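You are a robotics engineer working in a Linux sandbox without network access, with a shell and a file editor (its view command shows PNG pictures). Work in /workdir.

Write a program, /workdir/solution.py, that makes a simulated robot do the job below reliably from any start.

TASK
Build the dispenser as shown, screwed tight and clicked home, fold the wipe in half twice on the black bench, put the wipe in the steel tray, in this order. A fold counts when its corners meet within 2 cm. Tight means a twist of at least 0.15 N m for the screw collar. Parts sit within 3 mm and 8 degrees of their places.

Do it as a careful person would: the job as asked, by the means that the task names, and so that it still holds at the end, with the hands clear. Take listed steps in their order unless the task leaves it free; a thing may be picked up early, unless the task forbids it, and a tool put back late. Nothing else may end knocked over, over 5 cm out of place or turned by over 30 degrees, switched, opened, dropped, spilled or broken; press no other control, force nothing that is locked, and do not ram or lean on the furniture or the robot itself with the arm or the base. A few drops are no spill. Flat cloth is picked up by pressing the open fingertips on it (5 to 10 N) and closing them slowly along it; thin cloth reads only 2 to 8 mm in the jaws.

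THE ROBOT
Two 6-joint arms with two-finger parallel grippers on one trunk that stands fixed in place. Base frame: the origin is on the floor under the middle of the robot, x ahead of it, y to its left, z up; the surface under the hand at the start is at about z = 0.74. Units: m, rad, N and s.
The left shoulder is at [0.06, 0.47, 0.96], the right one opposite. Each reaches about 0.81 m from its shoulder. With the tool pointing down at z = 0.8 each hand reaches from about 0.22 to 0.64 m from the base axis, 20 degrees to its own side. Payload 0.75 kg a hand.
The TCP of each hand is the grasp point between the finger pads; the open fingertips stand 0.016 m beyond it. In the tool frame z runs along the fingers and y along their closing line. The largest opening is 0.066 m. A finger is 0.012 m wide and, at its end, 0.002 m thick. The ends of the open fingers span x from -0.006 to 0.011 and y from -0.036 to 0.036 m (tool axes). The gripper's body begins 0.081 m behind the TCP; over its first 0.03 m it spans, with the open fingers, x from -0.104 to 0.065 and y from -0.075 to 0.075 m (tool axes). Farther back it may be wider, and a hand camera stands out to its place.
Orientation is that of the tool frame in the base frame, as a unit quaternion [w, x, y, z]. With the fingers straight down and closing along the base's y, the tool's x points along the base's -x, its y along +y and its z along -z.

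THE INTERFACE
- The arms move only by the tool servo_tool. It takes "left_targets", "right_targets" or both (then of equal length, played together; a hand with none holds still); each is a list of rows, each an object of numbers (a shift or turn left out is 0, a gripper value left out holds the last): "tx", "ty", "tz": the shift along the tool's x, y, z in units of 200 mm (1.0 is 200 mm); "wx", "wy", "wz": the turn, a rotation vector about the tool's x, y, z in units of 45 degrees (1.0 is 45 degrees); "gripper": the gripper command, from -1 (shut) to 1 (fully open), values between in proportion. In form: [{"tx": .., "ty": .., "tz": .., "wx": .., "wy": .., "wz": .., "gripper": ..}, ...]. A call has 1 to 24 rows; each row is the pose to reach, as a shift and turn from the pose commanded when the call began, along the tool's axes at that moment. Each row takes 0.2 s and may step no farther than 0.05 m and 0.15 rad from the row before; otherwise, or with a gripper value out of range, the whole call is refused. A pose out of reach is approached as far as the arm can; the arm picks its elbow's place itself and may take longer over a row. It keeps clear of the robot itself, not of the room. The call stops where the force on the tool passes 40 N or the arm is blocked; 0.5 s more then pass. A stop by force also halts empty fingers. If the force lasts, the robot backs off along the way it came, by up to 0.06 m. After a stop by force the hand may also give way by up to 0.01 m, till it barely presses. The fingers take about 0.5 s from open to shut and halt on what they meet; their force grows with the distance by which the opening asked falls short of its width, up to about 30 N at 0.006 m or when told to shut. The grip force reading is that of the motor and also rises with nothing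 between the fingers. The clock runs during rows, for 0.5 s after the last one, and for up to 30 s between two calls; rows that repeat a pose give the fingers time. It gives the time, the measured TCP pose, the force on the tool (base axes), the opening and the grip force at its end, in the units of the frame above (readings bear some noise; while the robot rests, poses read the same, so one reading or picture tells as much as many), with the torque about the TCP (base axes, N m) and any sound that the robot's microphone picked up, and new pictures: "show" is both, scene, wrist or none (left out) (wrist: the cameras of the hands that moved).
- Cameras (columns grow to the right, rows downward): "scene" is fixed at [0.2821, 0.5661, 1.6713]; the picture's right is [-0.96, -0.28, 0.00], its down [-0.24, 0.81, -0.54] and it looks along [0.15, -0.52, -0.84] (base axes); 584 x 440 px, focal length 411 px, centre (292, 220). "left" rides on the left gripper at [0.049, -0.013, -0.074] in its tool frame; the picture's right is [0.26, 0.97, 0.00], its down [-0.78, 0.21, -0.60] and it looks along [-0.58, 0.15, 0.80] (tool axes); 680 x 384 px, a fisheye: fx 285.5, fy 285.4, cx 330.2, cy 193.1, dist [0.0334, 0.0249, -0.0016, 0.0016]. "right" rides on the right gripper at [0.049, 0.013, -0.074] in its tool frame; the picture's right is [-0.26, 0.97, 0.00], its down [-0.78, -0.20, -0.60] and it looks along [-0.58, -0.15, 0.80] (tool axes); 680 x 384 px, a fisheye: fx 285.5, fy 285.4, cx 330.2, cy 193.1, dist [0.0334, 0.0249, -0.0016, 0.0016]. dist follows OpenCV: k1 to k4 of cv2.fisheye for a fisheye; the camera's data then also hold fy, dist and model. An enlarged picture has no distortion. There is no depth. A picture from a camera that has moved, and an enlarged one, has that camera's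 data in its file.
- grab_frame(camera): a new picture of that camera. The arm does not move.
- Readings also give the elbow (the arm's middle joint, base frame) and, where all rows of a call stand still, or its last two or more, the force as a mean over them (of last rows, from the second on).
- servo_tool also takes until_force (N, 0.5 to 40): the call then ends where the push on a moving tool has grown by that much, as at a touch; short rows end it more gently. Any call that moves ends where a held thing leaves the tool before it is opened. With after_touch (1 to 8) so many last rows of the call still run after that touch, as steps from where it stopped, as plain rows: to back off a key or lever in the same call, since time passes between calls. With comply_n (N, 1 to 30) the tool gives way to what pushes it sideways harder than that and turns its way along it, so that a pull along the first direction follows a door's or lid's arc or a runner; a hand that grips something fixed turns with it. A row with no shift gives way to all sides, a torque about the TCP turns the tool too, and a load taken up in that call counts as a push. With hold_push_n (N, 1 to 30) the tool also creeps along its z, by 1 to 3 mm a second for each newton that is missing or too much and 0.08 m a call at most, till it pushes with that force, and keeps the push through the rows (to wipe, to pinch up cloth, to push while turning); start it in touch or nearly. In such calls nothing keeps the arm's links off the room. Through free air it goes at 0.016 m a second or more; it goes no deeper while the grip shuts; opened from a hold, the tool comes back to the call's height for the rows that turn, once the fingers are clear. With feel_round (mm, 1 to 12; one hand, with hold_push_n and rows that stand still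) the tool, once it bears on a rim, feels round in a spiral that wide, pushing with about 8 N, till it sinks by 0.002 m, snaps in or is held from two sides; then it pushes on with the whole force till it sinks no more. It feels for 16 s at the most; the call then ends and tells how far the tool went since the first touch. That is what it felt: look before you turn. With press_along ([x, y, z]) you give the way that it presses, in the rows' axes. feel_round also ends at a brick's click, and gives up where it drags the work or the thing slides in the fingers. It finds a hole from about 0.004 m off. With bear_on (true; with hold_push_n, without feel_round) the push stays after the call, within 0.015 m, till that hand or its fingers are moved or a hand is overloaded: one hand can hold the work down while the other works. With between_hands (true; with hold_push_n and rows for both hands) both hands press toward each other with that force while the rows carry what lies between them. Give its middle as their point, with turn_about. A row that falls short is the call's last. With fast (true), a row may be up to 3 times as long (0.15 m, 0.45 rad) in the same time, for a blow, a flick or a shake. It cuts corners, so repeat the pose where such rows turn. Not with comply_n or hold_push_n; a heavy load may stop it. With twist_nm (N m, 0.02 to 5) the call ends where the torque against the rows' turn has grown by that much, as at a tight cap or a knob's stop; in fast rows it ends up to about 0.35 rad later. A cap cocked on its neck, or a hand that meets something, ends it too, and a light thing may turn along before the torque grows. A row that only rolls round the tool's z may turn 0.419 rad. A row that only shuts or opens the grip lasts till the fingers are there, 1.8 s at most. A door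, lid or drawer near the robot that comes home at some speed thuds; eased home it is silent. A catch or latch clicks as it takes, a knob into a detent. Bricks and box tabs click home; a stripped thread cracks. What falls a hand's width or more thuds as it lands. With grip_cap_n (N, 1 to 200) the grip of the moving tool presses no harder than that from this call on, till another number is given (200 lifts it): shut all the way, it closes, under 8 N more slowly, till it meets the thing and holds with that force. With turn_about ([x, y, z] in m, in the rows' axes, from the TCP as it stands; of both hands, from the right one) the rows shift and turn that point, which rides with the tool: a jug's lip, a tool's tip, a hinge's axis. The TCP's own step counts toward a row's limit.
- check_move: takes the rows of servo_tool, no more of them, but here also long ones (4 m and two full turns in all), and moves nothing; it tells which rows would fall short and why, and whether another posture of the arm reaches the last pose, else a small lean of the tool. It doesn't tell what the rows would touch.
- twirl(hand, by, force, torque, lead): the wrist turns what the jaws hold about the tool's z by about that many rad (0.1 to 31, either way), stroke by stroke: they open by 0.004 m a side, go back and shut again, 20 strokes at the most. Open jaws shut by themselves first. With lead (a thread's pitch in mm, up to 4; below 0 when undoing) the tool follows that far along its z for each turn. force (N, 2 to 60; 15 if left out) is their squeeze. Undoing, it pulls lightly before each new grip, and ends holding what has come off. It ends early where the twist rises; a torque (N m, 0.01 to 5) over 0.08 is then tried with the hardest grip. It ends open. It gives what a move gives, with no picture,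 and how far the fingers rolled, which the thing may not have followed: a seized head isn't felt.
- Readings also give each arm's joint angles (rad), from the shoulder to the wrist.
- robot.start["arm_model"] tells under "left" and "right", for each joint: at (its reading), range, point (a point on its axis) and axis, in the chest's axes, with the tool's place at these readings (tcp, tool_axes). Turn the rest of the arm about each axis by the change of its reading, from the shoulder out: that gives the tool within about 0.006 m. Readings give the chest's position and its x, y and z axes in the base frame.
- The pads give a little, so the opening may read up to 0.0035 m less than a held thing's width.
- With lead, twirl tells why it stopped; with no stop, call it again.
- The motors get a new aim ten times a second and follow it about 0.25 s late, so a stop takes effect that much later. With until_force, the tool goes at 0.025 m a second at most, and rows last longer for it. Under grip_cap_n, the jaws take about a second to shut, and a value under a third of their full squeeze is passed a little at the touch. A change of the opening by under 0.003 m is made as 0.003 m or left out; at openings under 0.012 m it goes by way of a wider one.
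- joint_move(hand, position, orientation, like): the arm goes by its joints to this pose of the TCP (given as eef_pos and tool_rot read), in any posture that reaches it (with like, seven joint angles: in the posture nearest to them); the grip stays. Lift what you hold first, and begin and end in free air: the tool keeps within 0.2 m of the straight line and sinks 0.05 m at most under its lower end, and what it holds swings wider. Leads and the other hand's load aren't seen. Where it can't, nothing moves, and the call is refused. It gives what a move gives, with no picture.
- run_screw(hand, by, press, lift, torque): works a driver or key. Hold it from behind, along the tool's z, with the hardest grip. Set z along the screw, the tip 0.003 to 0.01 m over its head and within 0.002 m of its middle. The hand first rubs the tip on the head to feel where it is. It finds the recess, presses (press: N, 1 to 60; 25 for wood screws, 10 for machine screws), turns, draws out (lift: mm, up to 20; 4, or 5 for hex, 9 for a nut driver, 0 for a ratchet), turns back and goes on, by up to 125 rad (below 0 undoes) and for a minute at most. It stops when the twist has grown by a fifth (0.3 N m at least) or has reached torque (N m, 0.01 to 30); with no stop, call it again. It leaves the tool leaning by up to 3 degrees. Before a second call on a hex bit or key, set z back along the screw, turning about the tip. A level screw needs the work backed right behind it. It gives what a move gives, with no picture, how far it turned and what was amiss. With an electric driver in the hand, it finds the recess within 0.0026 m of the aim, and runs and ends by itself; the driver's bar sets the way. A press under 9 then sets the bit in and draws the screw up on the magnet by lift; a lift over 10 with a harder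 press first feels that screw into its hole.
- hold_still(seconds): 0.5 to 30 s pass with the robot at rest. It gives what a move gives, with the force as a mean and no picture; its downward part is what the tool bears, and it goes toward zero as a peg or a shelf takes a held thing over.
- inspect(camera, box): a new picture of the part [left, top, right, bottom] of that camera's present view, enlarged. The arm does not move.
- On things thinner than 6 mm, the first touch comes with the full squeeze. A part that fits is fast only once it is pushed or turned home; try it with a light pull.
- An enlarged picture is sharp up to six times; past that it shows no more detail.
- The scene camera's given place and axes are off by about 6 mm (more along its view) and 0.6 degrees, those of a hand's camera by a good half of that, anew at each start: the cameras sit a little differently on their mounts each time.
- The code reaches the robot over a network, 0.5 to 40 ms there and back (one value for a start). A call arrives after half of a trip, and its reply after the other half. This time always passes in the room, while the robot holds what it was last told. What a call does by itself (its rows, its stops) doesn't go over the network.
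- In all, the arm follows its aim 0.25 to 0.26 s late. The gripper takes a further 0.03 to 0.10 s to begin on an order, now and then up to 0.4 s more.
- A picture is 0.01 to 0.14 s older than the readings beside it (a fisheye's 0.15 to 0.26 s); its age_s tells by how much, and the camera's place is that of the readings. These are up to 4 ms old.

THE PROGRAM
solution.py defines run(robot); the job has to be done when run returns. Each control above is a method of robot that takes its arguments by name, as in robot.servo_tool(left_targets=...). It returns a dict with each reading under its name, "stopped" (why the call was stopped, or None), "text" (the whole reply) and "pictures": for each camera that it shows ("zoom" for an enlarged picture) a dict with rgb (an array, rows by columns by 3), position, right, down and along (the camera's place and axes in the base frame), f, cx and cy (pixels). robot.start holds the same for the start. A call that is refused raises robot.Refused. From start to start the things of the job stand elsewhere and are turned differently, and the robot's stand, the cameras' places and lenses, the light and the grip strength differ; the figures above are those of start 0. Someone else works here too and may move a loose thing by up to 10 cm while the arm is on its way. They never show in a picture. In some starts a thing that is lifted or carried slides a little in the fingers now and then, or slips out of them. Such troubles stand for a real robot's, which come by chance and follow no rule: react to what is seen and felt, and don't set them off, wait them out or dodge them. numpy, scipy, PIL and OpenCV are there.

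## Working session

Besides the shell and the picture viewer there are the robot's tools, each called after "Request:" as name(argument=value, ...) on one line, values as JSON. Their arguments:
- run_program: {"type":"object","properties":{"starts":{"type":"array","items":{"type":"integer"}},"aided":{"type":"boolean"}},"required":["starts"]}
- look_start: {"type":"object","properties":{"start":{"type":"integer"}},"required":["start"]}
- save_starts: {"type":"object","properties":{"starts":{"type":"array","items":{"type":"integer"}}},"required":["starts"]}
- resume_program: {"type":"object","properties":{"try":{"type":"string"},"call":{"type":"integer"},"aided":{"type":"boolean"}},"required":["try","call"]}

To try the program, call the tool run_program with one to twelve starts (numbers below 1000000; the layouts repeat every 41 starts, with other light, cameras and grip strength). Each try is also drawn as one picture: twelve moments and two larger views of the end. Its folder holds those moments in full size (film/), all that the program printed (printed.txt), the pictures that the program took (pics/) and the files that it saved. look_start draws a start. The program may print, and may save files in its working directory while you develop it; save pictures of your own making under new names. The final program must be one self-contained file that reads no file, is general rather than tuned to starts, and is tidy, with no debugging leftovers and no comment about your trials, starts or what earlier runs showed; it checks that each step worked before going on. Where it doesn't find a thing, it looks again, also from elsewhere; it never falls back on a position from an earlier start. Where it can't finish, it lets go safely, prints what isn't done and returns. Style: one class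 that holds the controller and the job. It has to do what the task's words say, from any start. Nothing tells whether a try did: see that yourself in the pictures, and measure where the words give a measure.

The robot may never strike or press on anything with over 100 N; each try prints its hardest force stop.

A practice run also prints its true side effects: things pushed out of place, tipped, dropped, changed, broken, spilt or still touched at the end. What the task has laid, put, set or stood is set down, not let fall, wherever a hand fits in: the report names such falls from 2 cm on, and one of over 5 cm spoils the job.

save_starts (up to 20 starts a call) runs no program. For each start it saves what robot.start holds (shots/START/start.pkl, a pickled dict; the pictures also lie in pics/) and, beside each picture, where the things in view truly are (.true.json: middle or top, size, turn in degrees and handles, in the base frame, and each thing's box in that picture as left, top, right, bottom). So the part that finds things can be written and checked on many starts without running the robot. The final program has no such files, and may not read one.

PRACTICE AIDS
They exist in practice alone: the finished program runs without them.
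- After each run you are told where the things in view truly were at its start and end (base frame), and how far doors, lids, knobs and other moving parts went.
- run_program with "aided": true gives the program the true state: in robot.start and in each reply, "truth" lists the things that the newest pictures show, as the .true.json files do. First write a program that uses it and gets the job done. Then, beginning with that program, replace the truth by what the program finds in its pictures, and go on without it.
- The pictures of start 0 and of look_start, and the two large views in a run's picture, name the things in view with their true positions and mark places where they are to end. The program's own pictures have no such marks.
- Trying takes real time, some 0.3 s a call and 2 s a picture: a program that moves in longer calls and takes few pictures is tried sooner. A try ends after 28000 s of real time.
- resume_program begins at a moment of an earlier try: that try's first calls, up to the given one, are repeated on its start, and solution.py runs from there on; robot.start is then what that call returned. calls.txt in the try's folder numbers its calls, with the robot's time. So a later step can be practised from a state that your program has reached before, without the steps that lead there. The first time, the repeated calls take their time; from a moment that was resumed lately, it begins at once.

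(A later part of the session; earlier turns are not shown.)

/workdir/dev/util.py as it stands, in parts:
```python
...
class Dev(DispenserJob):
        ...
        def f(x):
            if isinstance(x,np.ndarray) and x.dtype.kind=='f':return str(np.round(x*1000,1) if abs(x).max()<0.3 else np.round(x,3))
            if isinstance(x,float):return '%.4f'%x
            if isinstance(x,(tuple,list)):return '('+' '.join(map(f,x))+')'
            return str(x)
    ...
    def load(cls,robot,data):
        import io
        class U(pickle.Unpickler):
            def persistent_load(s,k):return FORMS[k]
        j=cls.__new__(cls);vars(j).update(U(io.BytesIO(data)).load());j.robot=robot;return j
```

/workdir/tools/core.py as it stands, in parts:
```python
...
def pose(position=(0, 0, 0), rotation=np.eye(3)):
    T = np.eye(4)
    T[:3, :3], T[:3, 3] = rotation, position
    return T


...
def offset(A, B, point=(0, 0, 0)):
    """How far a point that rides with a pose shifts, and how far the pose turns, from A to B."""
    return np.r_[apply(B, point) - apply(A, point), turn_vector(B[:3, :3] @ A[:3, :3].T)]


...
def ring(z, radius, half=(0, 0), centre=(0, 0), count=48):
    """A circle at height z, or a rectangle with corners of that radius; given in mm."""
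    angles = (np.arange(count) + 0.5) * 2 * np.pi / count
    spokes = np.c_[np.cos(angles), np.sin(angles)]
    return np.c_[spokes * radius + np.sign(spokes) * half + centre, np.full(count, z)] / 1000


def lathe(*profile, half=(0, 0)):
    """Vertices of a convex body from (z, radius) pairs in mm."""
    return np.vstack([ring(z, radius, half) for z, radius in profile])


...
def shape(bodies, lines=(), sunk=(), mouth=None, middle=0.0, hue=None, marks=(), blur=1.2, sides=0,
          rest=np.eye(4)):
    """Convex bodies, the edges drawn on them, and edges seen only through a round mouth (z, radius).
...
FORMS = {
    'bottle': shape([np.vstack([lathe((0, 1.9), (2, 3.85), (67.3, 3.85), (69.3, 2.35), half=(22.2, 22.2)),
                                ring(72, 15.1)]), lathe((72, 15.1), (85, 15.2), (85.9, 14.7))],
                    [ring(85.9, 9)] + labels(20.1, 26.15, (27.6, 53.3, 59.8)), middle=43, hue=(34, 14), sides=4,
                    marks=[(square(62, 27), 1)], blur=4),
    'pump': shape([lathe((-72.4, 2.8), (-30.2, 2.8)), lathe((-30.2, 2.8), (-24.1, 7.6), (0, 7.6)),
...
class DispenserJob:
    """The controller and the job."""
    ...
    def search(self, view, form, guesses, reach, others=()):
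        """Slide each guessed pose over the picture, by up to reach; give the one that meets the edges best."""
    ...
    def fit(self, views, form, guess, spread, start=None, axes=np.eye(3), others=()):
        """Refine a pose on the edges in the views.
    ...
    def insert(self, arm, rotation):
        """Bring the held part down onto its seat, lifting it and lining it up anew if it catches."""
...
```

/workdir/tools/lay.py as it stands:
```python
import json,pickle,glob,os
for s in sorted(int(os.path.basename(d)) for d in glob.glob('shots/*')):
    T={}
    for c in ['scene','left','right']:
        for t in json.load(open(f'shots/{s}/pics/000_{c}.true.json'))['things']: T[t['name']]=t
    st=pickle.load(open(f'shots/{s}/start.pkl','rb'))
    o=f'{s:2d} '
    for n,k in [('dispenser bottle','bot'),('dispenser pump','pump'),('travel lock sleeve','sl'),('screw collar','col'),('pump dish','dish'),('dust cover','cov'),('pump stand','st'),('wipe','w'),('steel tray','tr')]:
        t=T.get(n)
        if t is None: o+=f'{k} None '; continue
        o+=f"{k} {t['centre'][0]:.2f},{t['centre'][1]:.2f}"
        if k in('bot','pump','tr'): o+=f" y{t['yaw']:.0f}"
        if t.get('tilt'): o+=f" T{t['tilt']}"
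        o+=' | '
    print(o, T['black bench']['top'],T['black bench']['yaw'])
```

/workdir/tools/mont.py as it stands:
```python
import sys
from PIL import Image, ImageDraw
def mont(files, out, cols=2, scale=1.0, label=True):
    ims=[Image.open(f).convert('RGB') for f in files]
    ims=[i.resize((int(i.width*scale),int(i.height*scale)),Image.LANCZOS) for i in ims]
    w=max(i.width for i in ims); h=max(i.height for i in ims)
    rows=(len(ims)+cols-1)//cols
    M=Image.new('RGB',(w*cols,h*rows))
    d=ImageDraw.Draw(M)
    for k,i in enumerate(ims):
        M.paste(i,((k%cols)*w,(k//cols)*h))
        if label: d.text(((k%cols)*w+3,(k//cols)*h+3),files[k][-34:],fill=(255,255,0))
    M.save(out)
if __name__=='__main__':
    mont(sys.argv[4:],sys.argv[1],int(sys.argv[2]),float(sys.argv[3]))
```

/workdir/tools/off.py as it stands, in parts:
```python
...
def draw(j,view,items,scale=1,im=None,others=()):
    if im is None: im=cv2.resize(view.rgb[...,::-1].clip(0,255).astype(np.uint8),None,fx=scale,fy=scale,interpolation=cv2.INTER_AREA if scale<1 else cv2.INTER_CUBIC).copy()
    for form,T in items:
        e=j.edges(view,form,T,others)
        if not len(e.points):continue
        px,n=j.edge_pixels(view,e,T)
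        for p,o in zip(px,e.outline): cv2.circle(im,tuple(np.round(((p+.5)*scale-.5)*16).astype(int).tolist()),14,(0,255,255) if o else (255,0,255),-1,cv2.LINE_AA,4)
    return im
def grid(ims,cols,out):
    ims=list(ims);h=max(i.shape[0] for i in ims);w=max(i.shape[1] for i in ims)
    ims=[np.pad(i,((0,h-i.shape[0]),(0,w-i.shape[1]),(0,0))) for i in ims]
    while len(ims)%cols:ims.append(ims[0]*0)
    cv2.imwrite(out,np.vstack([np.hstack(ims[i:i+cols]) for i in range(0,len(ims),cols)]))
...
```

Request:
run_program(starts=[43,47,51,53], aided=true)

```text
start 43: the program ran to its end; ended at 158 s after 90 calls; force stops 0; side effects: ck pump is still touched; picture: runs/012_start43/film.png
truly, at the start (base frame, m): dispenser bottle middle [0.442, 0.377, 0.783], turned 32.0 degrees; dispenser pump middle [0.581, 0.506, 0.752], turned 17.0 degrees; travel lock sleeve middle [0.431, 0.303, 0.752], turned -151.0 degrees; screw collar middle [0.703, 0.188, 0.747], turned -161.0 degrees; pump dish middle [0.419, 0.2, 0.75], turned -87.0 degrees; dust cover middle [0.746, 0.503, 0.747], turned 3.0 degrees; wipe middle [0.5, -0.026, 0.74], its own corners [[0.323, 0.108, 0.741], [0.365, -0.191, 0.741], [0.667, -0.155, 0.741], [0.624, 0.145, 0.741]], 100% lying open; black bench top [0.652, 0.0, 0.74], turned -90.0 degrees; tray top [0.51, -0.335, 0.744], turned -90.0 degrees; pump stand middle [0.635, 0.39, 0.779], turned -90.0 degrees; steel tray middle [0.51, -0.335, 0.751], turned -90.0 degrees
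truly, at the end (base frame, m): dispenser bottle middle [0.516, 0.244, 0.787], turned 0.0 degrees; dispenser pump middle [0.513, 0.228, 0.897], turned -6.0 degrees; travel lock sleeve middle [0.431, 0.303, 0.752], turned -151.0 degrees; pump dish middle [0.419, 0.2, 0.75], turned -87.0 degrees; dust cover middle [0.746, 0.503, 0.747], turned 3.0 degrees; wipe middle [0.5, -0.026, 0.74], its own corners [[0.323, 0.108, 0.741], [0.365, -0.191, 0.741], [0.667, -0.155, 0.741], [0.624, 0.145, 0.741]], 100% lying open; black bench top [0.652, 0.0, 0.74], turned -90.0 degrees; tray top [0.51, -0.335, 0.744], turned -90.0 degrees; pump stand middle [0.635, 0.39, 0.779], turned -90.0 degrees; steel tray middle [0.51, -0.335, 0.751], turned -90.0 degrees; dispenser leaflet middle [0.866, 0.173, 0.873], turned -87.0 degrees
 "solution.py", line 1107, in line_up
    top = apply(base, Z * self.places[step.onto].form.corners[:, 2].max())
  File "solution.py", line 76, in apply
    return np.asarray(points) @ T[:3, :3].T + T[:3, 3]
                                ~^^^^^^^^
TypeError: 'NoneType' object is not subscriptable

start 47: the program ran to its end; ended at 366 s after 218 calls; force stops 0; side effects: ck lock is still touched; picture: runs/012_start47/film.png
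truly, at the start (base frame, m): dispenser bottle middle [0.418, 0.241, 0.783], turned 115.0 degrees; dispenser pump middle [0.494, 0.151, 0.753], turned -109.0 degrees; travel lock sleeve middle [0.506, 0.009, 0.752], turned 94.0 degrees; screw collar middle [0.525, 0.301, 0.747], turned -146.0 degrees; pump dish middle [0.373, 0.335, 0.75], turned -58.0 degrees; dust cover middle [0.564, 0.165, 0.747], turned -92.0 degrees; wipe middle [0.559, -0.193, 0.74], its own corners [[0.406, -0.032, 0.741], [0.399, -0.335, 0.741], [0.702, -0.348, 0.741], [0.71, -0.045, 0.741]], 100% lying open; black bench top [0.652, -0.15, 0.74], turned -90.0 degrees; tray top [0.51, -0.485, 0.744], turned -90.0 degrees; pump stand middle [0.635, 0.24, 0.779], turned -90.0 degrees
truly, at the end (base frame, m): dispenser bottle middle [0.518, 0.087, 0.794], turned 90.0 degrees; dispenser pump middle [0.521, 0.081, 0.821], turned -9.0 degrees; travel lock sleeve middle [0.517, 0.097, 0.899], turned 6.0 degrees; screw collar middle [0.521, 0.078, 0.834], turned 160.0 degrees; pump dish middle [0.373, 0.335, 0.75], turned -58.0 degrees; dust cover middle [0.564, 0.165, 0.747], turned -92.0 degrees; wipe middle [0.559, -0.193, 0.74], its own corners [[0.406, -0.032, 0.741], [0.399, -0.335, 0.741], [0.702, -0.348, 0.741], [0.71, -0.045, 0.741]], 100% lying open; black bench top [0.652, -0.15, 0.74], turned -90.0 degrees; tray top [0.51, -0.485, 0.744], turned -90.0 degrees; pump stand middle [0.635, 0.24, 0.779], turned -90.0 degrees; steel tray middle [0.51, -0.485, 0.751], turned -90.0 degrees; dispenser leaflet middle [0.856, 0.047, 0.873], turned -76.0 degrees
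 "solution.py", line 1107, in line_up
    top = apply(base, Z * self.places[step.onto].form.corners[:, 2].max())
  File "solution.py", line 76, in apply
    return np.asarray(points) @ T[:3, :3].T + T[:3, 3]
                                ~^^^^^^^^
TypeError: 'NoneType' object is not subscriptable

start 51: the program ran to its end; ended at 103 s after 51 calls; force stops 0; side effects: none; picture: runs/012_start51/film.png
truly, at the start (base frame, m): dispenser bottle middle [0.302, 0.476, 0.783], turned 58.0 degrees; dispenser pump middle [0.441, 0.232, 0.752], turned 129.0 degrees; travel lock sleeve middle [0.688, 0.432, 0.752], turned -8.0 degrees; screw collar middle [0.253, 0.224, 0.747], turned -118.0 degrees; pump dish middle [0.345, 0.222, 0.75], turned 172.0 degrees; dust cover middle [0.289, 0.317, 0.747], turned -14.0 degrees; wipe middle [0.459, 0.009, 0.74], its own corners [[0.304, 0.168, 0.741], [0.3, -0.134, 0.741], [0.604, -0.144, 0.741], [0.608, 0.159, 0.741]], 100% lying open; black bench top [0.552, 0.05, 0.74], turned -90.0 degrees; tray top [0.41, -0.285, 0.744], turned -90.0 degrees; pump stand middle [0.535, 0.44, 0.779], turned -90.0 degrees; steel tray middle [0.41, -0.285, 0.751], turned -90.0 degrees
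truly, at the end (base frame, m): dispenser bottle middle [0.386, 0.467, 0.783], turned 59.0 degrees; dispenser pump middle [0.441, 0.232, 0.752], turned 129.0 degrees; travel lock sleeve middle [0.688, 0.432, 0.752], turned -8.0 degrees; screw collar middle [0.253, 0.224, 0.747], turned -118.0 degrees; pump dish middle [0.345, 0.222, 0.75], turned 172.0 degrees; dust cover middle [0.289, 0.317, 0.747], turned -14.0 degrees; wipe middle [0.459, 0.009, 0.74], its own corners [[0.304, 0.168, 0.741], [0.3, -0.134, 0.741], [0.604, -0.144, 0.741], [0.608, 0.159, 0.741]], 100% lying open; black bench top [0.552, 0.05, 0.74], turned -90.0 degrees; tray top [0.41, -0.285, 0.744], turned -90.0 degrees; pump stand middle [0.535, 0.44, 0.779], turned -90.0 degrees; steel tray middle [0.41, -0.285, 0.751], turned -90.0 degrees
+ 0.016)
  File "solution.py", line 1074, in pick
    goal = shifted(turned(plan.start, swing(source[:3, 2], seen[:3, 2]), apply(source, point)), offset(source, seen, point)[:3])
                                                           ~~~~^^^^^^^
TypeError: 'NoneType' object is not subscriptable

start 53: the program ran to its end; ended at 442 s after 287 calls; force stops 0; side effects: ck cover is still touched; picture: runs/012_start53/film.png
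truly, at the start (base frame, m): dispenser bottle middle [0.494, 0.25, 0.783], turned -178.0 degrees; dispenser pump middle [0.303, 0.32, 0.752], turned 6.0 degrees; travel lock sleeve middle [0.71, 0.487, 0.752], turned -83.0 degrees; screw collar middle [0.389, 0.546, 0.747], turned -62.0 degrees; pump dish middle [0.483, 0.534, 0.75], turned -106.0 degrees; dust cover middle [0.358, 0.46, 0.747], turned 134.0 degrees; wipe middle [0.375, 0.014, 0.74], its own corners [[0.203, 0.154, 0.741], [0.235, -0.147, 0.741], [0.537, -0.12, 0.741], [0.505, 0.18, 0.741]], 100% lying open; black bench top [0.552, 0.05, 0.74], turned -90.0 degrees; tray top [0.41, -0.285, 0.744], turned -90.0 degrees; pump stand middle [0.535, 0.44, 0.779], turned -90.0 degrees; steel tray middle [0.41, -0.285, 0.751], turned -90.0 degrees; dispenser leaflet middle [0.75, 0.124, 0.873], turned -95.0 degrees
truly, at the end (base frame, m): dispenser bottle middle [0.415, 0.295, 0.787], turned 178.0 degrees; dispenser pump middle [0.414, 0.295, 0.814], turned -25.0 degrees; travel lock sleeve middle [0.415, 0.295, 0.848], turned -165.0 degrees; screw collar middle [0.415, 0.295, 0.828], turned -141.0 degrees; pump dish middle [0.422, 0.491, 0.75], turned -105.0 degrees; dust cover middle [0.451, 0.259, 0.903], turned 104.0 degrees; wipe middle [0.375, 0.014, 0.74], its own corners [[0.203, 0.154, 0.741], [0.235, -0.147, 0.741], [0.537, -0.12, 0.741], [0.505, 0.18, 0.741]], 100% lying open; black bench top [0.552, 0.05, 0.74], turned -90.0 degrees; tray top [0.41, -0.285, 0.744], turned -90.0 degrees; pump stand middle [0.535, 0.44, 0.779], turned -90.0 degrees; steel tray middle [0.41, -0.285, 0.751], turned -90.0 degrees; dispenser leaflet middle [0.75, 0.124, 0.873], turned -95.0 degrees
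 "solution.py", line 1107, in line_up
    top = apply(base, Z * self.places[step.onto].form.corners[:, 2].max())
  File "solution.py", line 76, in apply
    return np.asarray(points) @ T[:3, :3].T + T[:3, 3]
                                ~^^^^^^^^
TypeError: 'NoneType' object is not subscriptable
```

```bash
cd /workdir; sed -n '/SAVED pump/,$p' runs/012_start53/log.txt | grep -v "^ \|SAVED" | sed 's/bottle \[0.41/b[0.41/; s/\.0000//g' | cut -c1-200
```

```text
109 182s plan collar (0.8218 0.1745 [0.206 0.494 2.014 0.047 0.778 0.149] [-0.514  0.43   1.732  0.097  1.104  0.471])
113 191s sight collar sup 0.85 n 309 [ 0.2 -0.1  0.3 -0.4 -0.5 -0.4] at [0.382 0.549 0.747] #10
116 195s at grasp [-0.3 -0.2  0.8 -1.8 -0.7  5. ]
117 197s gripped 0.0403 [-0.4  0.2  0.9  0.   1.3  2.9]
121 204s sight stem sup 0.98 n 341 [ 0.5  0.6 -0.7  9.5 -2.3 28.6] at [0.412 0.298 0.865] #11
122 204s held collar sup 0.86 n 269 [-0.4 -0.2 -0.5 -6.2 -4.9 19.9] at [0.444 0.3   0.889] #12
126 210s settled [ 0.1  0.5 -0.3]
127 210s TRUTH collar over b[0.416 0.296 0.787] 0 -180 (pump [ 1.  0. 27.] 0 -22) (collar [ 2. -1. 75.] 0 -123) #13
128 212s lower 0.0180 [ 0.9  0.2 17.7 -3.9 -6.3 -3.5] [ 1.2 -0.4  3. ]
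129 213s lower 0.0080 [-0.5  0.9  6.5  5.   4.4  1.4] [-3.4  2.3  1.7]
130 214s lower -0.0020 [0.7 0.1 3.2 3.1 0.9 1.2] [-1.   1.4 12.3]
131 214s TRUTH collar down b[0.416 0.296 0.787] 0 -180 (pump [ 2.  0. 27.] 0 -23) (collar [ 3.  0. 50.] 1 -123) #14
137 222s sight collar sup 0.80 n 302 [-1.8  0.5  0.8 -1.6  8.6  1.6] at [0.41  0.299 0.834] #15
138 222s TRUTH collar done b[0.416 0.296 0.787] 0 -180 (pump [-1.  0. 27.] 0 -23) (collar [ 0.  0. 47.] 0 -123) #16
142 232s sight collar sup 0.82 n 301 [-0.2  0.1  0.7  1.7 -0.7 -0.2] at [0.41  0.299 0.835] #17
148 240s settled [-0.6  0.3  0.4]
149 243s gripped 0.0396 [-0.459  0.331  1.89  -0.002  0.89  -2.717] [ 80. 200. -20.]
150 247s turn None -1.3466 [-0.1  0.3 -1.6] [-2.   0.6  6.1] [1.  1.1 1.3]
151 247s TRUTH collar turn b[0.416 0.296 0.787] 0 -180 (pump [ 0.  0. 27.] 0 -23) (collar [ 0.  0. 47.] 0 159) #18
152 250s turn None 0.0244 [-0.2  0.2 -2.1] [-0.4  0.2  7.1] [1.3 1.1 1.8]
153 250s TRUTH collar turn b[0.416 0.296 0.787] 0 -180 (pump [ 0.  0. 27.] 0 -23) (collar [ 0.  0. 46.] 0 80) #19
154 252s turn None 1.3960 [ 0.2  0.5 -2.7] [-1.8 -0.8  9.6] [1.1 2.5 1.3]
155 252s TRUTH collar turn b[0.416 0.296 0.787] 0 -180 (pump [ 0.  0. 27.] 0 -23) (collar [ 0.  0. 45.] 0 1) #20
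156 255s turn None 2.7702 [ 0.3  0.4 -3.3] [-0.3 -0.4  7.6] [1.1 1.8 1.6]
157 255s TRUTH collar turn b[0.416 0.296 0.787] 0 180 (pump [ 0.  0. 27.] 0 -23) (collar [ 0.  0. 45.] 0 -77) #21
164 272s sight collar sup 0.87 n 306 [ 0.5 -0.3  0.5  4.8  3.2  3.4] at [0.411 0.299 0.832] #22
166 276s settled [0.6 0.5 0.3]
167 278s gripped 0.0407 [-0.462  0.338  1.889 -0.002  0.889 -2.722] [110. 200. -10.]
168 283s turn None -1.3550 [-1.2 -0.7 -1.2] [-1.9  0.4  7.8] [0.9 0.9 1.8]
169 283s TRUTH collar turn b[0.416 0.295 0.787] 0 180 (pump [ 0.  0. 27.] 0 -23) (collar [ 0.  0. 44.] 0 -156) #23
170 286s turn None 0.0175 [-1.4 -0.3 -1.8] [-2.   1.3  6.6] [0.3 1.3 1.8]
171 286s TRUTH collar turn b[0.416 0.295 0.787] 0 -180 (pump [ 0.  0. 27.] 0 -23) (collar [ 0.  0. 43.] 0 126) #24
172 289s turn None 1.3915 [-0.5  0.1 -2.6] [ 4.1 -1.2  9. ] [1.3 2.1 1.8]
173 289s TRUTH collar turn b[0.416 0.295 0.787] 0 -180 (pump [ 0.  0. 27.] 0 -23) (collar [ 0.  0. 43.] 0 47) #25
174 291s turn None 2.7680 [-0.5 -0.5 -3.4] [-2.2  1.1  5.4] [-0.2 -1.5  1. ]
175 291s TRUTH collar turn b[0.416 0.295 0.787] 0 179 (pump [-1.  0. 27.] 0 -23) (collar [ 0.  0. 42.] 0 -32) #26
182 308s sight collar sup 0.84 n 310 [  0.1  -0.2   0.3   6.9   2.6 -24.5] at [0.41  0.298 0.829] #27
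184 312s settled [-0.2 -0.1  0.1]
185 314s gripped 0.0398 [-0.462  0.342  1.895 -0.002  0.881 -2.723] [-10. 120.  20.]
186 319s turn None -1.3578 [-1.2  0.2 -0.9] [-3.8  2.2  5.2] [-1. -2.  1.]
187 319s TRUTH collar turn b[0.415 0.295 0.787] 0 178 (pump [ 0.  0. 27.] 0 -25) (collar [ 0.  0. 41.] 0 -110) #28
188 320s   !! servo_tool stopped in row 6 (left hand): the torque grew by the amount asked; the commanded pose is now the measured one
188 320s turn stopped in row 6 (left hand): the torque grew by the amount asked; the commanded pose is now the measured one -0.8043 [-2.9 -0.4 -1.6] [-4.   0.7  1. ] [-1.1 -0.4 -2. ]
189 320s TRUTH collar turn b[0.415 0.295 0.787] 0 -178 (pump [ 0.  0. 28.] 0 -21) (collar [ 1.  0. 41.] 0 -133) #29
191 323s tighten -0.7996 [-1.48 -0.11  1.23] [-1.   1.5  1.4]
192 324s tighten -0.7627 [-1.64 -0.08  0.73] [ 0.  -1.6  1.4]
193 325s tighten -0.7357 [-0.88 -0.54  3.13] [1.3 0.1 2.3]
194 326s tighten -0.7155 [-1.79 -0.25  3.39] [ 1.7 -0.2  4.8]
195 327s tighten -0.6868 [-0.93 -1.48  3.62] [2.4 0.  5.6]
196 328s tighten -0.6640 [-2.53 -0.62  2.11] [-0.2 -0.4  7.2]
197 329s tighten -0.6401 [-3.09 -0.44  2.53] [-0.4 -0.5  7.7]
198 330s tighten -0.6009 [-2.92 -0.06  3.06] [-0.3  0.1  5. ]
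199 330s TRUTH collar tight b[0.415 0.295 0.787] 1 177 (pump [ 0.  0. 28.] 1 -26) (collar [ 1.  0. 41.] 1 -142) #30
202 334s anchor [ 0.3 -0.2 -0.4 -0.   0.7  0.3]
205 336s sight collar sup 0.79 n 309 [  2.1   0.    0.4  -0.6 -32.2   0.1] at [0.41  0.298 0.828] #31
206 336s TRUTH collar screwed b[0.415 0.295 0.787] 0 178 (pump [ 0.  0. 27.] 0 -25) (collar [ 0.  0. 41.] 0 -141) #32
206 336s plan sleeve (2.2551 0.5236 [ 0.111  0.994  1.062 -0.416  0.638 -2.364] [-0.18   0.35   1.921 -0.627  0.99  -1.128])
210 346s sight sleeve sup 1.00 n 289 [-0.7 -0.3  0.9 -0.9 -2.2  8.2] at [0.703 0.491 0.753] #33
213 351s at grasp [ 1.  -0.5  1.7 -2.6 -3.3  1.7]
214 352s gripped 0.0205 [  2.2  -0.3   2.   -1.5 -10.1   0.2]
218 360s sight stem sup 0.88 n 341 [ -2.8   0.2  -0.9 -12.7  -5.3  -8.5] at [0.409 0.298 0.865] #34
219 360s held sleeve sup 0.67 n 206 [  1.3  -0.    1.7   3.1 -12.1  -8.5] at [0.417 0.265 0.903] #35
227 370s settled [ 1.  -0.1 -0.5]
228 370s TRUTH sleeve over b[0.415 0.295 0.787] 0 178 (pump [ 0.  0. 27.] 0 -25) (collar [ 0.  0. 41.] 0 -141) (sleeve [-2.  0. 91.] 1 -165) #36
229 372s lower 0.0227 [-0.3  0.  20.7 -1.4 -2.6  1.4] [ 2.2 -0.4  1.3]
230 373s lower 0.0200 [-0.6  0.1 19.   0.4  1.3  0.3] [-7.1  0.8  0.5]
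231 375s lower 0.0080 [ 0.1  0.3  8.6 -1.7 -7.3  1.1] [ 1.2 -0.8  4.2]
232 376s lower -0.0020 [ 1.2 -0.6  3.5 -6.2 -7.5  4.4] [-6.5  2.9 14.1]
233 376s TRUTH sleeve down b[0.415 0.295 0.787] 0 178 (pump [-1.  0. 27.] 0 -25) (collar [ 0.  0. 41.] 0 -141) (sleeve [ 0. -1. 61.] 0 -165) #37
239 382s sight sleeve sup 0.46 n 289 [  1.   -1.6   3.7 -66.7 -16.  -23.6] at [0.411 0.297 0.849] #38
240 382s TRUTH sleeve done b[0.415 0.295 0.787] 0 178 (pump [-1.  0. 27.] 0 -25) (collar [ 0.  0. 41.] 0 -141) (sleeve [ 0. -1. 61.] 0 -165) #39
240 382s plan dish (0.5299 0 [ 0.158  0.58   1.784 -0.     0.75  -1.15 ] [-0.454  0.256  1.826 -0.     1.031 -0.992])
243 387s sight dish sup 0.92 n 477 [ 0.3  0.7 -0.6 -1.5  0.5  3.9] at [0.477 0.538 0.753] #40
246 391s at grasp [ 0.5  0.3  0.9  2.  -1.9  1.5]
247 393s gripped 0 [-0.3 -0.6  0.7 -3.4  1.6  4.3]
251 399s sight stem sup 0.99 n 341 [ -1.2  -0.7  -0.4  -1.5  14.2 -18.7] at [0.41  0.298 0.866] #41
259 410s settled [-0.3  1.4  0.5]
260 410s TRUTH dish over b[0.415 0.295 0.787] 0 178 (pump [-1.  0. 27.] 0 -25) (collar [ 0.  0. 41.] 0 -141) (sleeve [ 0. -1. 61.] 0 -165) #42
261 411s lower -0.0020 [ 0.7 -0.1 -1.4  0.7 -5.2 -3.2] [ 0.2 -0.9  4.1]
262 411s TRUTH dish down b[0.415 0.295 0.787] 0 178 (pump [-1.  0. 27.] 0 -25) (collar [ 0.  0. 41.] 0 -141) (sleeve [ 0. -1. 61.] 0 -165) #43
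263 413s press 12 None [ 0.6  0.1 -1.8  1.2 -7.1 -5.6] [ 2.7 -2.1 14. ]
264 413s TRUTH dish pressed b[0.415 0.295 0.787] 0 178 (pump [-1.  0. 27.] 0 -25) (collar [ 0.  0. 41.] 0 -141) (sleeve [ 0.  0. 61.] 0 -165) #44
265 415s press 20 None [ 0.4  0.4 -1.7  3.7 -8.5 -7.5] [-0.2 -0.2 20.3]
266 415s TRUTH dish pressed b[0.415 0.295 0.787] 0 178 (pump [-1.  0. 27.] 0 -25) (collar [ 0.  0. 41.] 0 -141) (sleeve [ 0.  0. 61.] 0 -165) #45
267 418s press 28 None [  0.5   0.5  -1.9   4.2 -10.5  -9.5] [ 4.3 -2.5 30.3]
268 418s TRUTH dish pressed b[0.415 0.295 0.787] 0 178 (pump [-1.  0. 27.] 0 -25) (collar [ 0.  0. 41.] 0 -141) (sleeve [ 0.  0. 61.] 0 -165) #46
274 424s sight dish sup 0.18 n 477 [ -9.9   0.8  -4.1   6.1  -8.8 -57.2] at [0.4   0.298 0.873] #47
275 424s TRUTH dish done b[0.415 0.295 0.787] 0 178 (pump [-1.  0. 27.] 0 -25) (collar [ 0.  0. 41.] 0 -141) (sleeve [ 0.  0. 61.] 0 -165) #48
275 424s plan cover (0.8848 0.1745 [ 0.027  0.412  2.189 -0.126  0.672 -0.397] [-0.423  0.35   1.672 -0.075  1.251 -0.409])
278 429s sight cover sup 1.00 n 143 [ 0.5 -0.2  0.1  0.1 -0.  -6.3] at [0.353 0.462 0.748] #49
281 434s at grasp [-0.1  0.   0.4  0.2  2.7  2.2]
282 435s gripped 0.0528 [ 0.6 -0.   0.7 -1.1  0.3  4.4]
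286 442s sight dish sup 0.14 n 376 [ 1.1 -5.4 -0.2 10.3 -0.2 20.9] at [0.411 0.292 0.877] #50
287 442s held cover sup 0.88 n 126 [ 1.  -0.8  0.2 -1.4 -5.2 -0.9] at [0.446 0.262 0.903] #51
287 442s Traceback (most recent call last):
TypeError: 'NoneType' object is not subscriptable
```

```bash
cd /workdir && cat > tools/lg.sh <<'EOF'
#!/bin/bash
# lg.sh run from to
sed -n "/$2/,/${3:-XXXX}/p" /workdir/runs/$1/log.txt | grep -v "^ \|SAVED" | sed 's/\.0000//g; s/; the commanded pose is now the measured one//' | cut -c1-${W:-190}
EOF
chmod +x tools/lg.sh; tools/lg.sh 012_start43 "SAVED survey"; tools/lg.sh 012_start47 "SAVED pump"
```

```text
48 75s plan bottle (0.2753 0 [-0.249  0.38   1.871  0.03   0.912 -0.01 ] [-0.47   0.702  1.276  0.03   1.185  0.34 ])
51 104s sight bottle sup 0.65 n 361 [ 0.   0.1  0.2 -2.5 -0.8 -4.6] at [0.446 0.375 0.783] #0
54 109s at grasp [ 0.8  0.2  1.  -0.1 -3.1  0.9]
55 110s gripped 0.0285 [ 0.9  0.8  1.   1.9 -3.3 -1.1]
59 117s sight nest sup 0.67 n 229 [ 0.1 -0.1 -0.3  2.4  0.8  2.9] at [0.519 0.242 0.755] #1
60 117s held bottle sup 0.87 n 244 [ -0.   -0.2  -0.1   4.8 -10.    3.5] at [0.519 0.225 0.819] #2
68 127s settled [-0.1 -0.   0.2]
69 128s lower 0.0105 [ 1.  -0.4 11.8 -4.1 -4.5 -0.3] [ 0.6 -2.3  2.5]
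70 130s lower 0.0080 [ 0.   0.2  9.  -1.4 -3.4 -0.1] [ 2.1 -1.4  2.4]
71 131s lower -0.0020 [ 1.  -0.3 -0.1 -4.6 -6.4  0.6] [ 5.1 -2.8  5.2]
77 137s sight bottle sup 0.71 n 313 [ 0.5 -0.8  0.2  3.4  2.6 -0.8] at [0.519 0.241 0.787] #3
77 137s plan pump (3.4210 -1.2217 [-0.118  0.783  1.408  0.405  0.846  0.903] [-0.073  0.756  1.612 -1.338  1.297  2.337])
80 142s sight pump sup 0.83 n 133 [ 0.5 -0.3 -0.   0.9  0.1 11.1] at [0.586 0.503 0.752] #4
83 147s at grasp [ 0.8 -0.6  1.  -1.3 -3.  -2.6]
84 148s gripped 0.0111 [ 1.3 -0.8  1.  -1.6 -7.4 -4.4]
89 158s sight bottle sup 0.00 n 0 [0. 0. 0. 0. 0. 0.] at [0.519 0.241 0.787] #5
90 158s held pump sup 0.93 n 88 [-0.1 -0.  -1.1  7.8 -6.8 -1.6] at [0.517 0.225 0.896] #6
90 158s Traceback (most recent call last):
TypeError: 'NoneType' object is not subscriptable

100 175s plan collar (0.9312 -0.1745 [-0.402  0.709  1.565  0.191  0.736 -0.765] [-0.71   0.869  0.929  0.07   1.175 -0.209])
103 181s sight collar sup 0.70 n 310 [ 0.9  0.7 -0.5 -2.4  4.6  0.6] at [0.53  0.298 0.747] #8
106 186s at grasp [-1.6  0.8 -1.   4.3  6.8  3.5]
107 187s gripped 0.0395 [-1.6 -0.  -0.8 -0.2  8.2  5.1]
111 193s sight stem sup 0.87 n 303 [ 0.4 -0.1  0.1 11.  10.2  3.3] at [0.519 0.091 0.866] #9
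112 193s held collar sup 0.90 n 260 [-0.7  1.5  1.6 -5.3 -9.7 -5.3] at [0.535 0.094 0.893] #10
116 200s settled [ 0.2 -0.1 -1. ]
117 200s TRUTH collar over bottle [0.516 0.095 0.787] 0 90 (pump [ 1.  0. 27.] 0 -10) (collar [ 1.  0. 77.] 1 169) #11
118 201s lower 0.0180 [-1.   1.9 17.1  3.5 -2.8  0.9] [-4.8  4.5  2. ]
119 203s lower 0.0080 [ 1.  -0.4 11.8 -3.3 -5.2  0.9] [-9.6  8.6  1.9]
120 204s lower -0.0020 [-0.9  1.2  0.1  2.4 -0.6  0.1] [-12.1   9.7   4.5]
121 204s TRUTH collar down bottle [0.515 0.096 0.787] 0 90 (pump [ 1.  0. 28.] 0 -10) (collar [ 1.  0. 47.] 0 169) #12
127 210s sight collar sup 0.87 n 296 [ -1.9   1.4   0.2  -1.4  -8.9 -20.2] at [0.517 0.093 0.834] #13
128 210s TRUTH collar done bottle [0.515 0.096 0.787] 0 90 (pump [ 1.  0. 27.] 0 -10) (collar [ 0.  0. 47.] 0 169) #14
132 218s sight collar sup 0.82 n 309 [-0.5 -0.2 -0.1 10.5  7.8 20.4] at [0.517 0.093 0.834] #15
140 231s settled [ 1.   0.  -1.8]
141 233s gripped 0.0405 [-0.699  1.055  0.563  0.032  1.526 -2.722] [-100.  -70.   10.]
142 235s turn None -1.3535 [ 0.3 -0.7 -1.2] [ 5.9 -5.2  5.4] [1.9 1.1 1.1]
143 235s TRUTH collar turn bottle [0.515 0.095 0.787] 0 87 (pump [ 1.  0. 28.] 0 -13) (collar [-1.  0. 47.] 0 90) #16
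144 238s turn None 0.0122 [-0.2 -1.1 -1.7] [-13.   11.3   1.6] [-2.4 -0.7  1. ]
145 238s TRUTH collar turn bottle [0.515 0.096 0.787] 1 88 (pump [ 0.  0. 28.] 1 -12) (collar [-1.  0. 46.] 1 12) #17
146 241s turn None 1.3961 [-0.9 -1.8 -2.7] [-9.9  7.   2.6] [-2.2 -0.7  1.6]
147 241s TRUTH collar turn bottle [0.515 0.095 0.787] 1 88 (pump [ 1.  1. 28.] 1 -13) (collar [ 0.  1. 45.] 1 -68) #18
148 244s turn None 2.7664 [-1.  -1.3 -4. ] [11.  -9.6  6.9] [0.2 2.  1.2]
149 244s TRUTH collar turn bottle [0.515 0.095 0.787] 0 87 (pump [ 1.  0. 27.] 0 -13) (collar [ 0.  0. 45.] 0 -146) #19
156 263s sight collar sup 0.75 n 306 [  1.8  -0.5   3.7 -23.4  17.8 -25.3] at [0.517 0.092 0.831] #20
160 270s settled [-0.2 -0.5  1. ]
161 272s gripped 0.0404 [-0.699  1.061  0.548  0.032  1.536 -2.72 ] [-130.  -10.    0.]
162 276s turn None -1.3488 [0.1 0.7 1.4] [-4.6  4.4  0. ] [-0.7 -1.5  1.4]
163 276s TRUTH collar turn bottle [0.514 0.096 0.787] 0 89 (pump [ 1.  0. 27.] 0 -11) (collar [ 0.  0. 44.] 0 136) #21
164 278s turn None 0.0263 [-0.9  0.7  1.3] [-1.8  0.3  1.6] [-0.2  1.3  1.4]
165 278s TRUTH collar turn bottle [0.514 0.097 0.788] 1 90 (pump [ 0.  0. 27.] 1 -11) (collar [-1.  1. 43.] 1 58) #22
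166 282s turn None 1.4012 [-0.8 -0.7  0.2] [-5.3  2.4  0.7] [-2.2 -1.5  1.5]
167 282s TRUTH collar turn bottle [0.515 0.096 0.787] 1 88 (pump [ 1.  0. 28.] 1 -12) (collar [ 0.  0. 43.] 1 -19) #23
168 285s turn None 2.7771 [-1.2 -0.5 -1.1] [ 13.9 -11.8   3.9] [2.2 0.5 0.8]
169 285s TRUTH collar turn bottle [0.515 0.095 0.787] 0 87 (pump [ 1.  0. 27.] 0 -13) (collar [ 0.  0. 42.] 0 -97) #24
176 304s sight collar sup 0.76 n 308 [  2.2  -0.6   1.3 -28.2  10.  -15.9] at [0.517 0.092 0.828] #25
181 314s settled [ 0.  -0.7  0.9]
182 316s gripped 0.0408 [-0.701  1.072  0.527  0.034  1.543 -2.72 ] [-10. -50.  10.]
183 319s turn None -1.3541 [-0.2 -1.1  5.4] [ 1.8 -2.8 -0.7] [-0.7 -0.9  0.8]
184 319s TRUTH collar turn bottle [0.515 0.095 0.787] 1 88 (pump [ 2.  1. 28.] 1 -13) (collar [ 1.  0. 42.] 1 -174) #26
185 324s turn None 0.0225 [0.9 0.  7.9] [ 13.3 -10.6   4.9] [2.  1.7 1.6]
186 324s TRUTH collar turn bottle [0.519 0.092 0.791] 8 89 (pump [ 5. -2. 27.] 8 -11) (collar [ 5. -4. 41.] 8 158) #27
187 326s   !! servo_tool stopped in row 6 (left hand): the held thing left the tool
187 326s turn stopped in row 6 (left hand): the held thing left the tool 0.7355 [4.5 5.6 8.9] [ 5.6 -3.6  1.1] [-0.2  1.3 -1.1]
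188 326s TRUTH collar turn bottle [0.519 0.087 0.793] 14 90 (pump [ 3. -5. 27.] 14 -9) (collar [ 4. -9. 40.] 14 160) #28
190 328s tighten 0.7590 [-6.48  6.12 -2.05] [ 0.  -1.8  1.1]
191 329s tighten 0.7857 [-12.72  11.13  -1.27] [-0.6 -1.2  1. ]
192 330s tighten 0.8097 [-3.93  3.75 -0.07] [-1.2 -0.7  0.5]
193 332s tighten 0.8472 [10.71 -8.33  0.01] [ 0.6 -0.4  0.6]
194 333s tighten 0.8725 [ 14.83 -11.29   0.93] [1.4 1.1 0.8]
195 334s tighten 0.9044 [ 14.43 -11.17   0.41] [1.4 0.4 0.8]
196 335s tighten 0.9339 [-4.8   4.68 -1.82] [-0.2 -1.2  0.8]
197 336s tighten 0.9648 [-7.98  6.88 -1.39] [-0.4 -1.   0.9]
198 336s TRUTH collar tight bottle [0.518 0.087 0.794] 14 90 (pump [ 3. -6. 27.] 14 -9) (collar [  3. -10.  40.] 14 160) #29
201 340s anchor [  0.4   0.9 -12.1   1.    6.8   0.8]
204 346s sight collar sup 0.14 n 302 [ -5.4  -7.7  -1.8  -5.4  -1.2 -22.6] at [0.517 0.09  0.838] #30
205 346s TRUTH collar screwed bottle [0.518 0.087 0.794] 14 90 (pump [ 3. -6. 27.] 14 -9) (collar [ 3. -9. 40.] 14 160) #31
205 346s plan sleeve (9.3379 -0.5236 [-0.941  1.1    0.833  0.549  0.939 -1.183] [-0.55   0.769  1.153 -0.497  1.001  1.251])
208 351s sight sleeve sup 1.00 n 290 [ -0.8  -0.3  -0.1   0.9  -4.5 -19.8] at [0.507 0.005 0.752] #32
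211 356s at grasp [-0.1 -2.1 -0.6 -0.5 -1.8 -4.1]
212 357s gripped 0.0211 [-0.5 -2.4 -0.6 -2.   2.  -6.6]
217 366s sight stem sup 0.40 n 326 [ 2.2  3.3  5.7 -1.4 -1.4 29.2] at [0.522 0.095 0.872] #33
218 366s held sleeve sup 0.98 n 228 [ 0.8 -0.1 -0.1  6.   4.  13.4] at [0.519 0.094 0.899] #34
218 366s Traceback (most recent call last):
TypeError: 'NoneType' object is not subscriptable
```

```bash
cd /workdir
cd runs/012_start53 && python ../../tools/mont.py ../../tmp/a.png 4 0.5 t34*.jpg t35*.jpg t38*.jpg t39*.jpg t41*.jpg t31*.jpg t30*.jpg ../012_start47/t31*.jpg; cd ../..; python tools/lay.py | head -30 | cut -c1-200
```

```text
 0 bot 0.59,0.21 y-68 | pump 0.66,0.36 y157 T81 | sl 0.44,0.38 | col 0.51,0.38 | dish 0.32,0.24 | cov 0.35,0.38 | st 0.58,0.39 | w 0.46,-0.04 | tr 0.46,-0.34 y-90 |  [0.602, 0.0, 0.74] -90.0
 1 bot 0.46,0.36 y-137 | pump 0.51,0.12 y75 T81 | sl 0.38,0.37 | col 0.59,0.17 | dish 0.44,0.44 | cov 0.32,0.27 | st 0.58,0.39 | w 0.44,-0.04 | tr 0.46,-0.34 y-90 |  [0.602, 0.0, 0.74] -90.0
 2 bot 0.44,0.38 y32 | pump 0.58,0.51 y17 T81 | sl 0.43,0.30 | col 0.70,0.19 | dish 0.42,0.20 | cov 0.75,0.50 | st 0.64,0.39 | w 0.50,-0.03 | tr None  [0.652, 0.0, 0.74] -90.0
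 3 bot 0.49,0.41 y-89 | pump 0.34,0.50 y-64 T81 | sl 0.34,0.18 | col 0.37,0.24 | dish 0.35,0.36 | cov 0.57,0.19 | st 0.58,0.39 | w 0.49,-0.02 | tr 0.46,-0.34 y-90 |  [0.602, 0.0, 0.74] -90.0
 4 bot 0.49,0.53 y21 | pump 0.38,0.30 y-46 T81 | sl 0.38,0.53 | col 0.57,0.28 | dish 0.30,0.18 | cov 0.44,0.42 | st 0.54,0.39 | w 0.45,-0.02 | tr 0.41,-0.34 y-90 |  [0.552, 0.0, 0.74] -90.0
 5 bot 0.33,0.37 y-122 | pump 0.41,0.23 y114 T81 | sl 0.51,0.43 | col 0.55,0.35 | dish 0.59,0.23 | cov 0.53,0.53 | st 0.58,0.44 | w 0.51,0.01 | tr 0.46,-0.28 y-90 |  [0.602, 0.05, 0.74] -90.0
 6 bot 0.42,0.24 y115 | pump 0.49,0.15 y-109 T84 | sl 0.51,0.01 | col 0.53,0.30 | dish 0.37,0.34 | cov 0.56,0.17 | st 0.64,0.24 | w 0.56,-0.19 | tr None  [0.652, -0.15, 0.74] -90.0
 7 bot 0.40,0.34 y103 | pump 0.37,0.18 y-102 T81 | sl 0.32,0.35 | col 0.31,0.42 | dish 0.55,0.18 | cov 0.55,0.26 | st 0.58,0.39 | w 0.43,-0.01 | tr 0.46,-0.34 y-90 |  [0.602, 0.0, 0.74] -90.0
 8 bot 0.32,0.52 y151 | pump 0.60,0.22 y102 T81 | sl 0.60,0.17 | col 0.31,0.22 | dish 0.62,0.35 | cov 0.41,0.45 | st 0.54,0.44 | w 0.39,0.02 | tr 0.41,-0.28 y-90 |  [0.552, 0.05, 0.74] -90.0
 9 bot 0.40,0.44 y77 | pump 0.65,0.47 y177 T81 | sl 0.37,0.29 | col 0.31,0.26 | dish 0.51,0.48 | cov 0.59,0.32 | st 0.58,0.44 | w 0.45,0.04 | tr 0.46,-0.28 y-90 |  [0.602, 0.05, 0.74] -90.0
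10 bot 0.30,0.48 y58 | pump 0.44,0.23 y129 T81 | sl 0.69,0.43 | col 0.25,0.22 | dish 0.34,0.22 | cov 0.29,0.32 | st 0.54,0.44 | w 0.46,0.01 | tr 0.41,-0.28 y-90 |  [0.552, 0.05, 0.74] -90.0
11 bot 0.41,0.27 y89 | pump 0.56,0.36 y-143 T81 | sl 0.42,0.40 | col 0.26,0.33 | dish 0.33,0.08 | cov 0.33,0.22 | st 0.54,0.29 | w 0.47,-0.10 | tr 0.41,-0.43 y-90 |  [0.552, -0.1, 0.74] -90.0
12 bot 0.49,0.25 y-178 | pump 0.30,0.32 y6 T81 | sl 0.71,0.49 | col 0.39,0.55 | dish 0.48,0.53 | cov 0.36,0.46 | st 0.54,0.44 | w 0.38,0.01 | tr 0.41,-0.28 y-90 |  [0.552, 0.05, 0.74] -90.0
13 bot 0.57,0.31 y61 | pump 0.66,0.10 y50 T81 | sl 0.42,0.39 | col 0.66,0.39 | dish 0.45,0.09 | cov 0.43,0.18 | st None w 0.53,-0.13 | tr None  [0.702, -0.1, 0.74] -90.0
14 bot 0.31,0.15 y109 | pump 0.59,0.10 y-45 T81 | sl 0.46,0.38 | col 0.58,0.16 | dish 0.40,0.11 | cov 0.63,0.42 | st None w 0.51,-0.13 | tr 0.46,-0.43 y-90 |  [0.602, -0.1, 0.74] -90.0
15 bot 0.58,0.50 y72 | pump 0.36,0.17 y-93 T81 | sl 0.40,0.31 | col 0.31,0.35 | dish 0.58,0.19 | cov 0.69,0.39 | st 0.58,0.39 | w 0.47,-0.05 | tr 0.46,-0.34 y-90 |  [0.602, 0.0, 0.74] -90.0
16 bot 0.69,0.47 y1 | pump 0.35,0.53 y19 T81 | sl 0.60,0.20 | col 0.38,0.35 | dish 0.31,0.21 | cov 0.67,0.10 | st 0.58,0.39 | w 0.48,-0.03 | tr 0.46,-0.34 y-90 |  [0.602, 0.0, 0.74] -90.0
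17 bot 0.37,0.39 y78 | pump 0.51,0.17 y-178 T81 | sl 0.49,0.43 | col 0.51,0.30 | dish 0.37,0.30 | cov 0.66,0.19 | st 0.58,0.34 | w 0.47,-0.10 | tr None  [0.602, -0.05, 0.74] -90.0
18 bot 0.32,0.26 y-172 | pump 0.42,0.47 y-24 T81 | sl 0.47,0.36 | col 0.56,0.26 | dish 0.32,0.40 | cov 0.55,0.35 | st 0.54,0.44 | w 0.46,0.00 | tr 0.41,-0.28 y-90 |  [0.552, 0.05, 0.74] -90.0
19 bot 0.36,0.34 y-123 | pump 0.55,0.40 y-162 T81 | sl 0.66,0.16 | col 0.47,0.38 | dish 0.46,0.26 | cov 0.65,0.24 | st 0.64,0.39 | w 0.53,-0.06 | tr None  [0.652, 0.0, 0.74] -90.0
```

View /workdir/tmp/a.png

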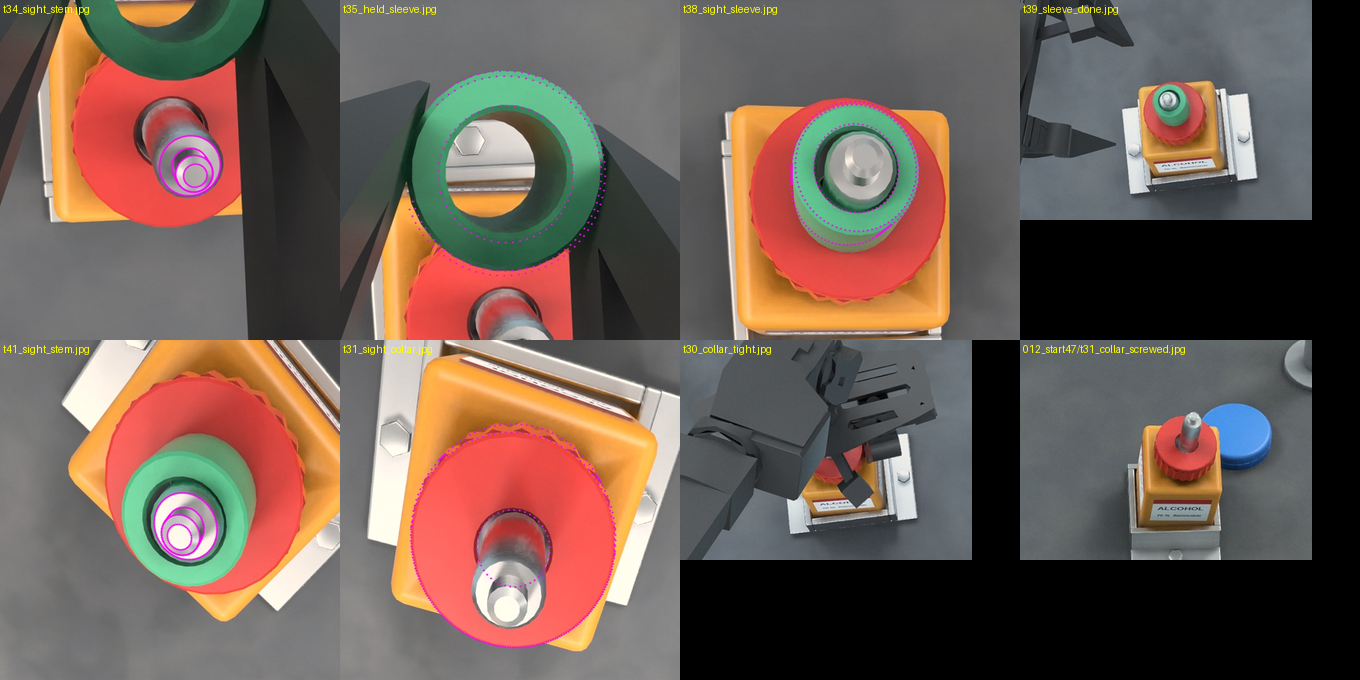

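```bash
cd /workdir && cat >> tools/off.py <<'EOF'
def tview(path):
    """path of a tNN_*.jpg -> job, view, record"""
    import os,glob,io
    d=os.path.dirname(path);j=state(sorted(glob.glob(d+'/state_*.pkl'))[0]);t=pickle.load(open(d+'/'+os.path.basename(path).split('_')[0]+'.pkl','rb'))
    v=Record(**t['view']);del v.smooth;v.arm=getattr(j,v.arm);v.arm.errors=t['errors'];v.rgb=cv2.imdecode(v.rgb,1).astype(np.float32);t['others']=[(FORMS[k],T) for k,T in t['others']];return j,v,t
def state(path):
    class U(pickle.Unpickler):
        def persistent_load(s,k):return FORMS[k]
    j=DispenserJob.__new__(DispenserJob);vars(j).update(U(open(path,'rb')).load());j.note=j.trace=j.probe=lambda *a:None;return j
EOF
cat > tmp/st2.py <<'EOF'
import sys,glob; sys.path.insert(0,'/workdir/tools')
from off import *
ims=[]
form=shape([lathe((0, 10.55), (0.6, 11.15), (24.5, 11.15), (25.1, 10.55))],[ring(24.5, 11.15), ring(24.6, 6.85)], middle=12.5, hue=(152, 25))
form.lines[1]=ring(25.1,6.85)
for p in sorted(glob.glob('/workdir/runs/01[12]_*/t*_sleeve.jpg')):
    j,v,t=tview(p);g=t['guess'];st=j.search(v,form,[g],0.008,t['others']);f=j.fit([v],form,g,(.004,.004,.003,.03,.03,.03),st,others=t['others']);print(p[14:],'%.2f %.2f'%(t['fit']['support'],f.support),f.count,np.round(offset(g,f.pose,form.middle)*1000,1))
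    ims.append(draw(j,v,[(form,f.pose)],0.45,others=t['others']))
grid(ims,5,'/workdir/tmp/a.png')
EOF
export OMP_NUM_THREADS=1 OPENBLAS_NUM_THREADS=1; python tmp/st2.py
```

```text
011_start10/t21_sight_sleeve.jpg 0.99 0.94 290 [ 5.7  0.3  0.  -1.1 -2.3 -3.8]
011_start11/t21_sight_sleeve.jpg 1.00 0.95 290 [-0.1  0.4  0.7 -1.1 -4.6  2.7]
011_start11/t23_held_sleeve.jpg 0.82 0.75 224 [ -1.2   1.3  -0.5  -2.8 -12.7  -5.3]
011_start11/t26_sight_sleeve.jpg 0.28 0.62 259 [  2.7  -1.5   5.8 -53.  -39.2  -0.2]
011_start12/t21_sight_sleeve.jpg 0.97 0.82 291 [-1.6 -0.4  1.3 -0.7 -1.8 -0.7]
011_start12/t23_held_sleeve.jpg 1.00 0.79 196 [ -0.5   0.4  -0.2 -30.2  25.   -1.1]
011_start12/t26_sight_sleeve.jpg 0.70 0.56 239 [ 2.6  1.   4.2 -4.4  7.9  0.1]
011_start19/t21_sight_sleeve.jpg 0.99 0.96 290 [-0.2 -0.2  0.7 -3.9 -0.9 -1. ]
011_start19/t23_held_sleeve.jpg 0.81 0.64 250 [  2.7  -1.   -1.8 -71.3  10.9  -5.5]
011_start19/t26_sight_sleeve.jpg 0.59 0.54 216 [  4.8   3.2   2.6   4.4 -13.2  -0.6]
012_start47/t32_sight_sleeve.jpg 1.00 0.81 291 [-0.5 -0.3 -0.2 -4.  40.2 -3.7]
012_start47/t34_held_sleeve.jpg 0.98 0.71 198 [  0.8  -0.2  -0.2 -10.7  -1.5   3.4]
012_start53/t33_sight_sleeve.jpg 1.00 0.97 290 [-0.7 -0.3  0.9 -2.1 -4.9  3.2]
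012_start53/t35_held_sleeve.jpg 0.67 0.77 198 [ 0.8 -0.4 -0.5 -7.9  4.   2.2]
012_start53/t38_sight_sleeve.jpg 0.46 0.57 265 [   0.6   -3.1    0.4 -148.1   -4.9    1.3]
```

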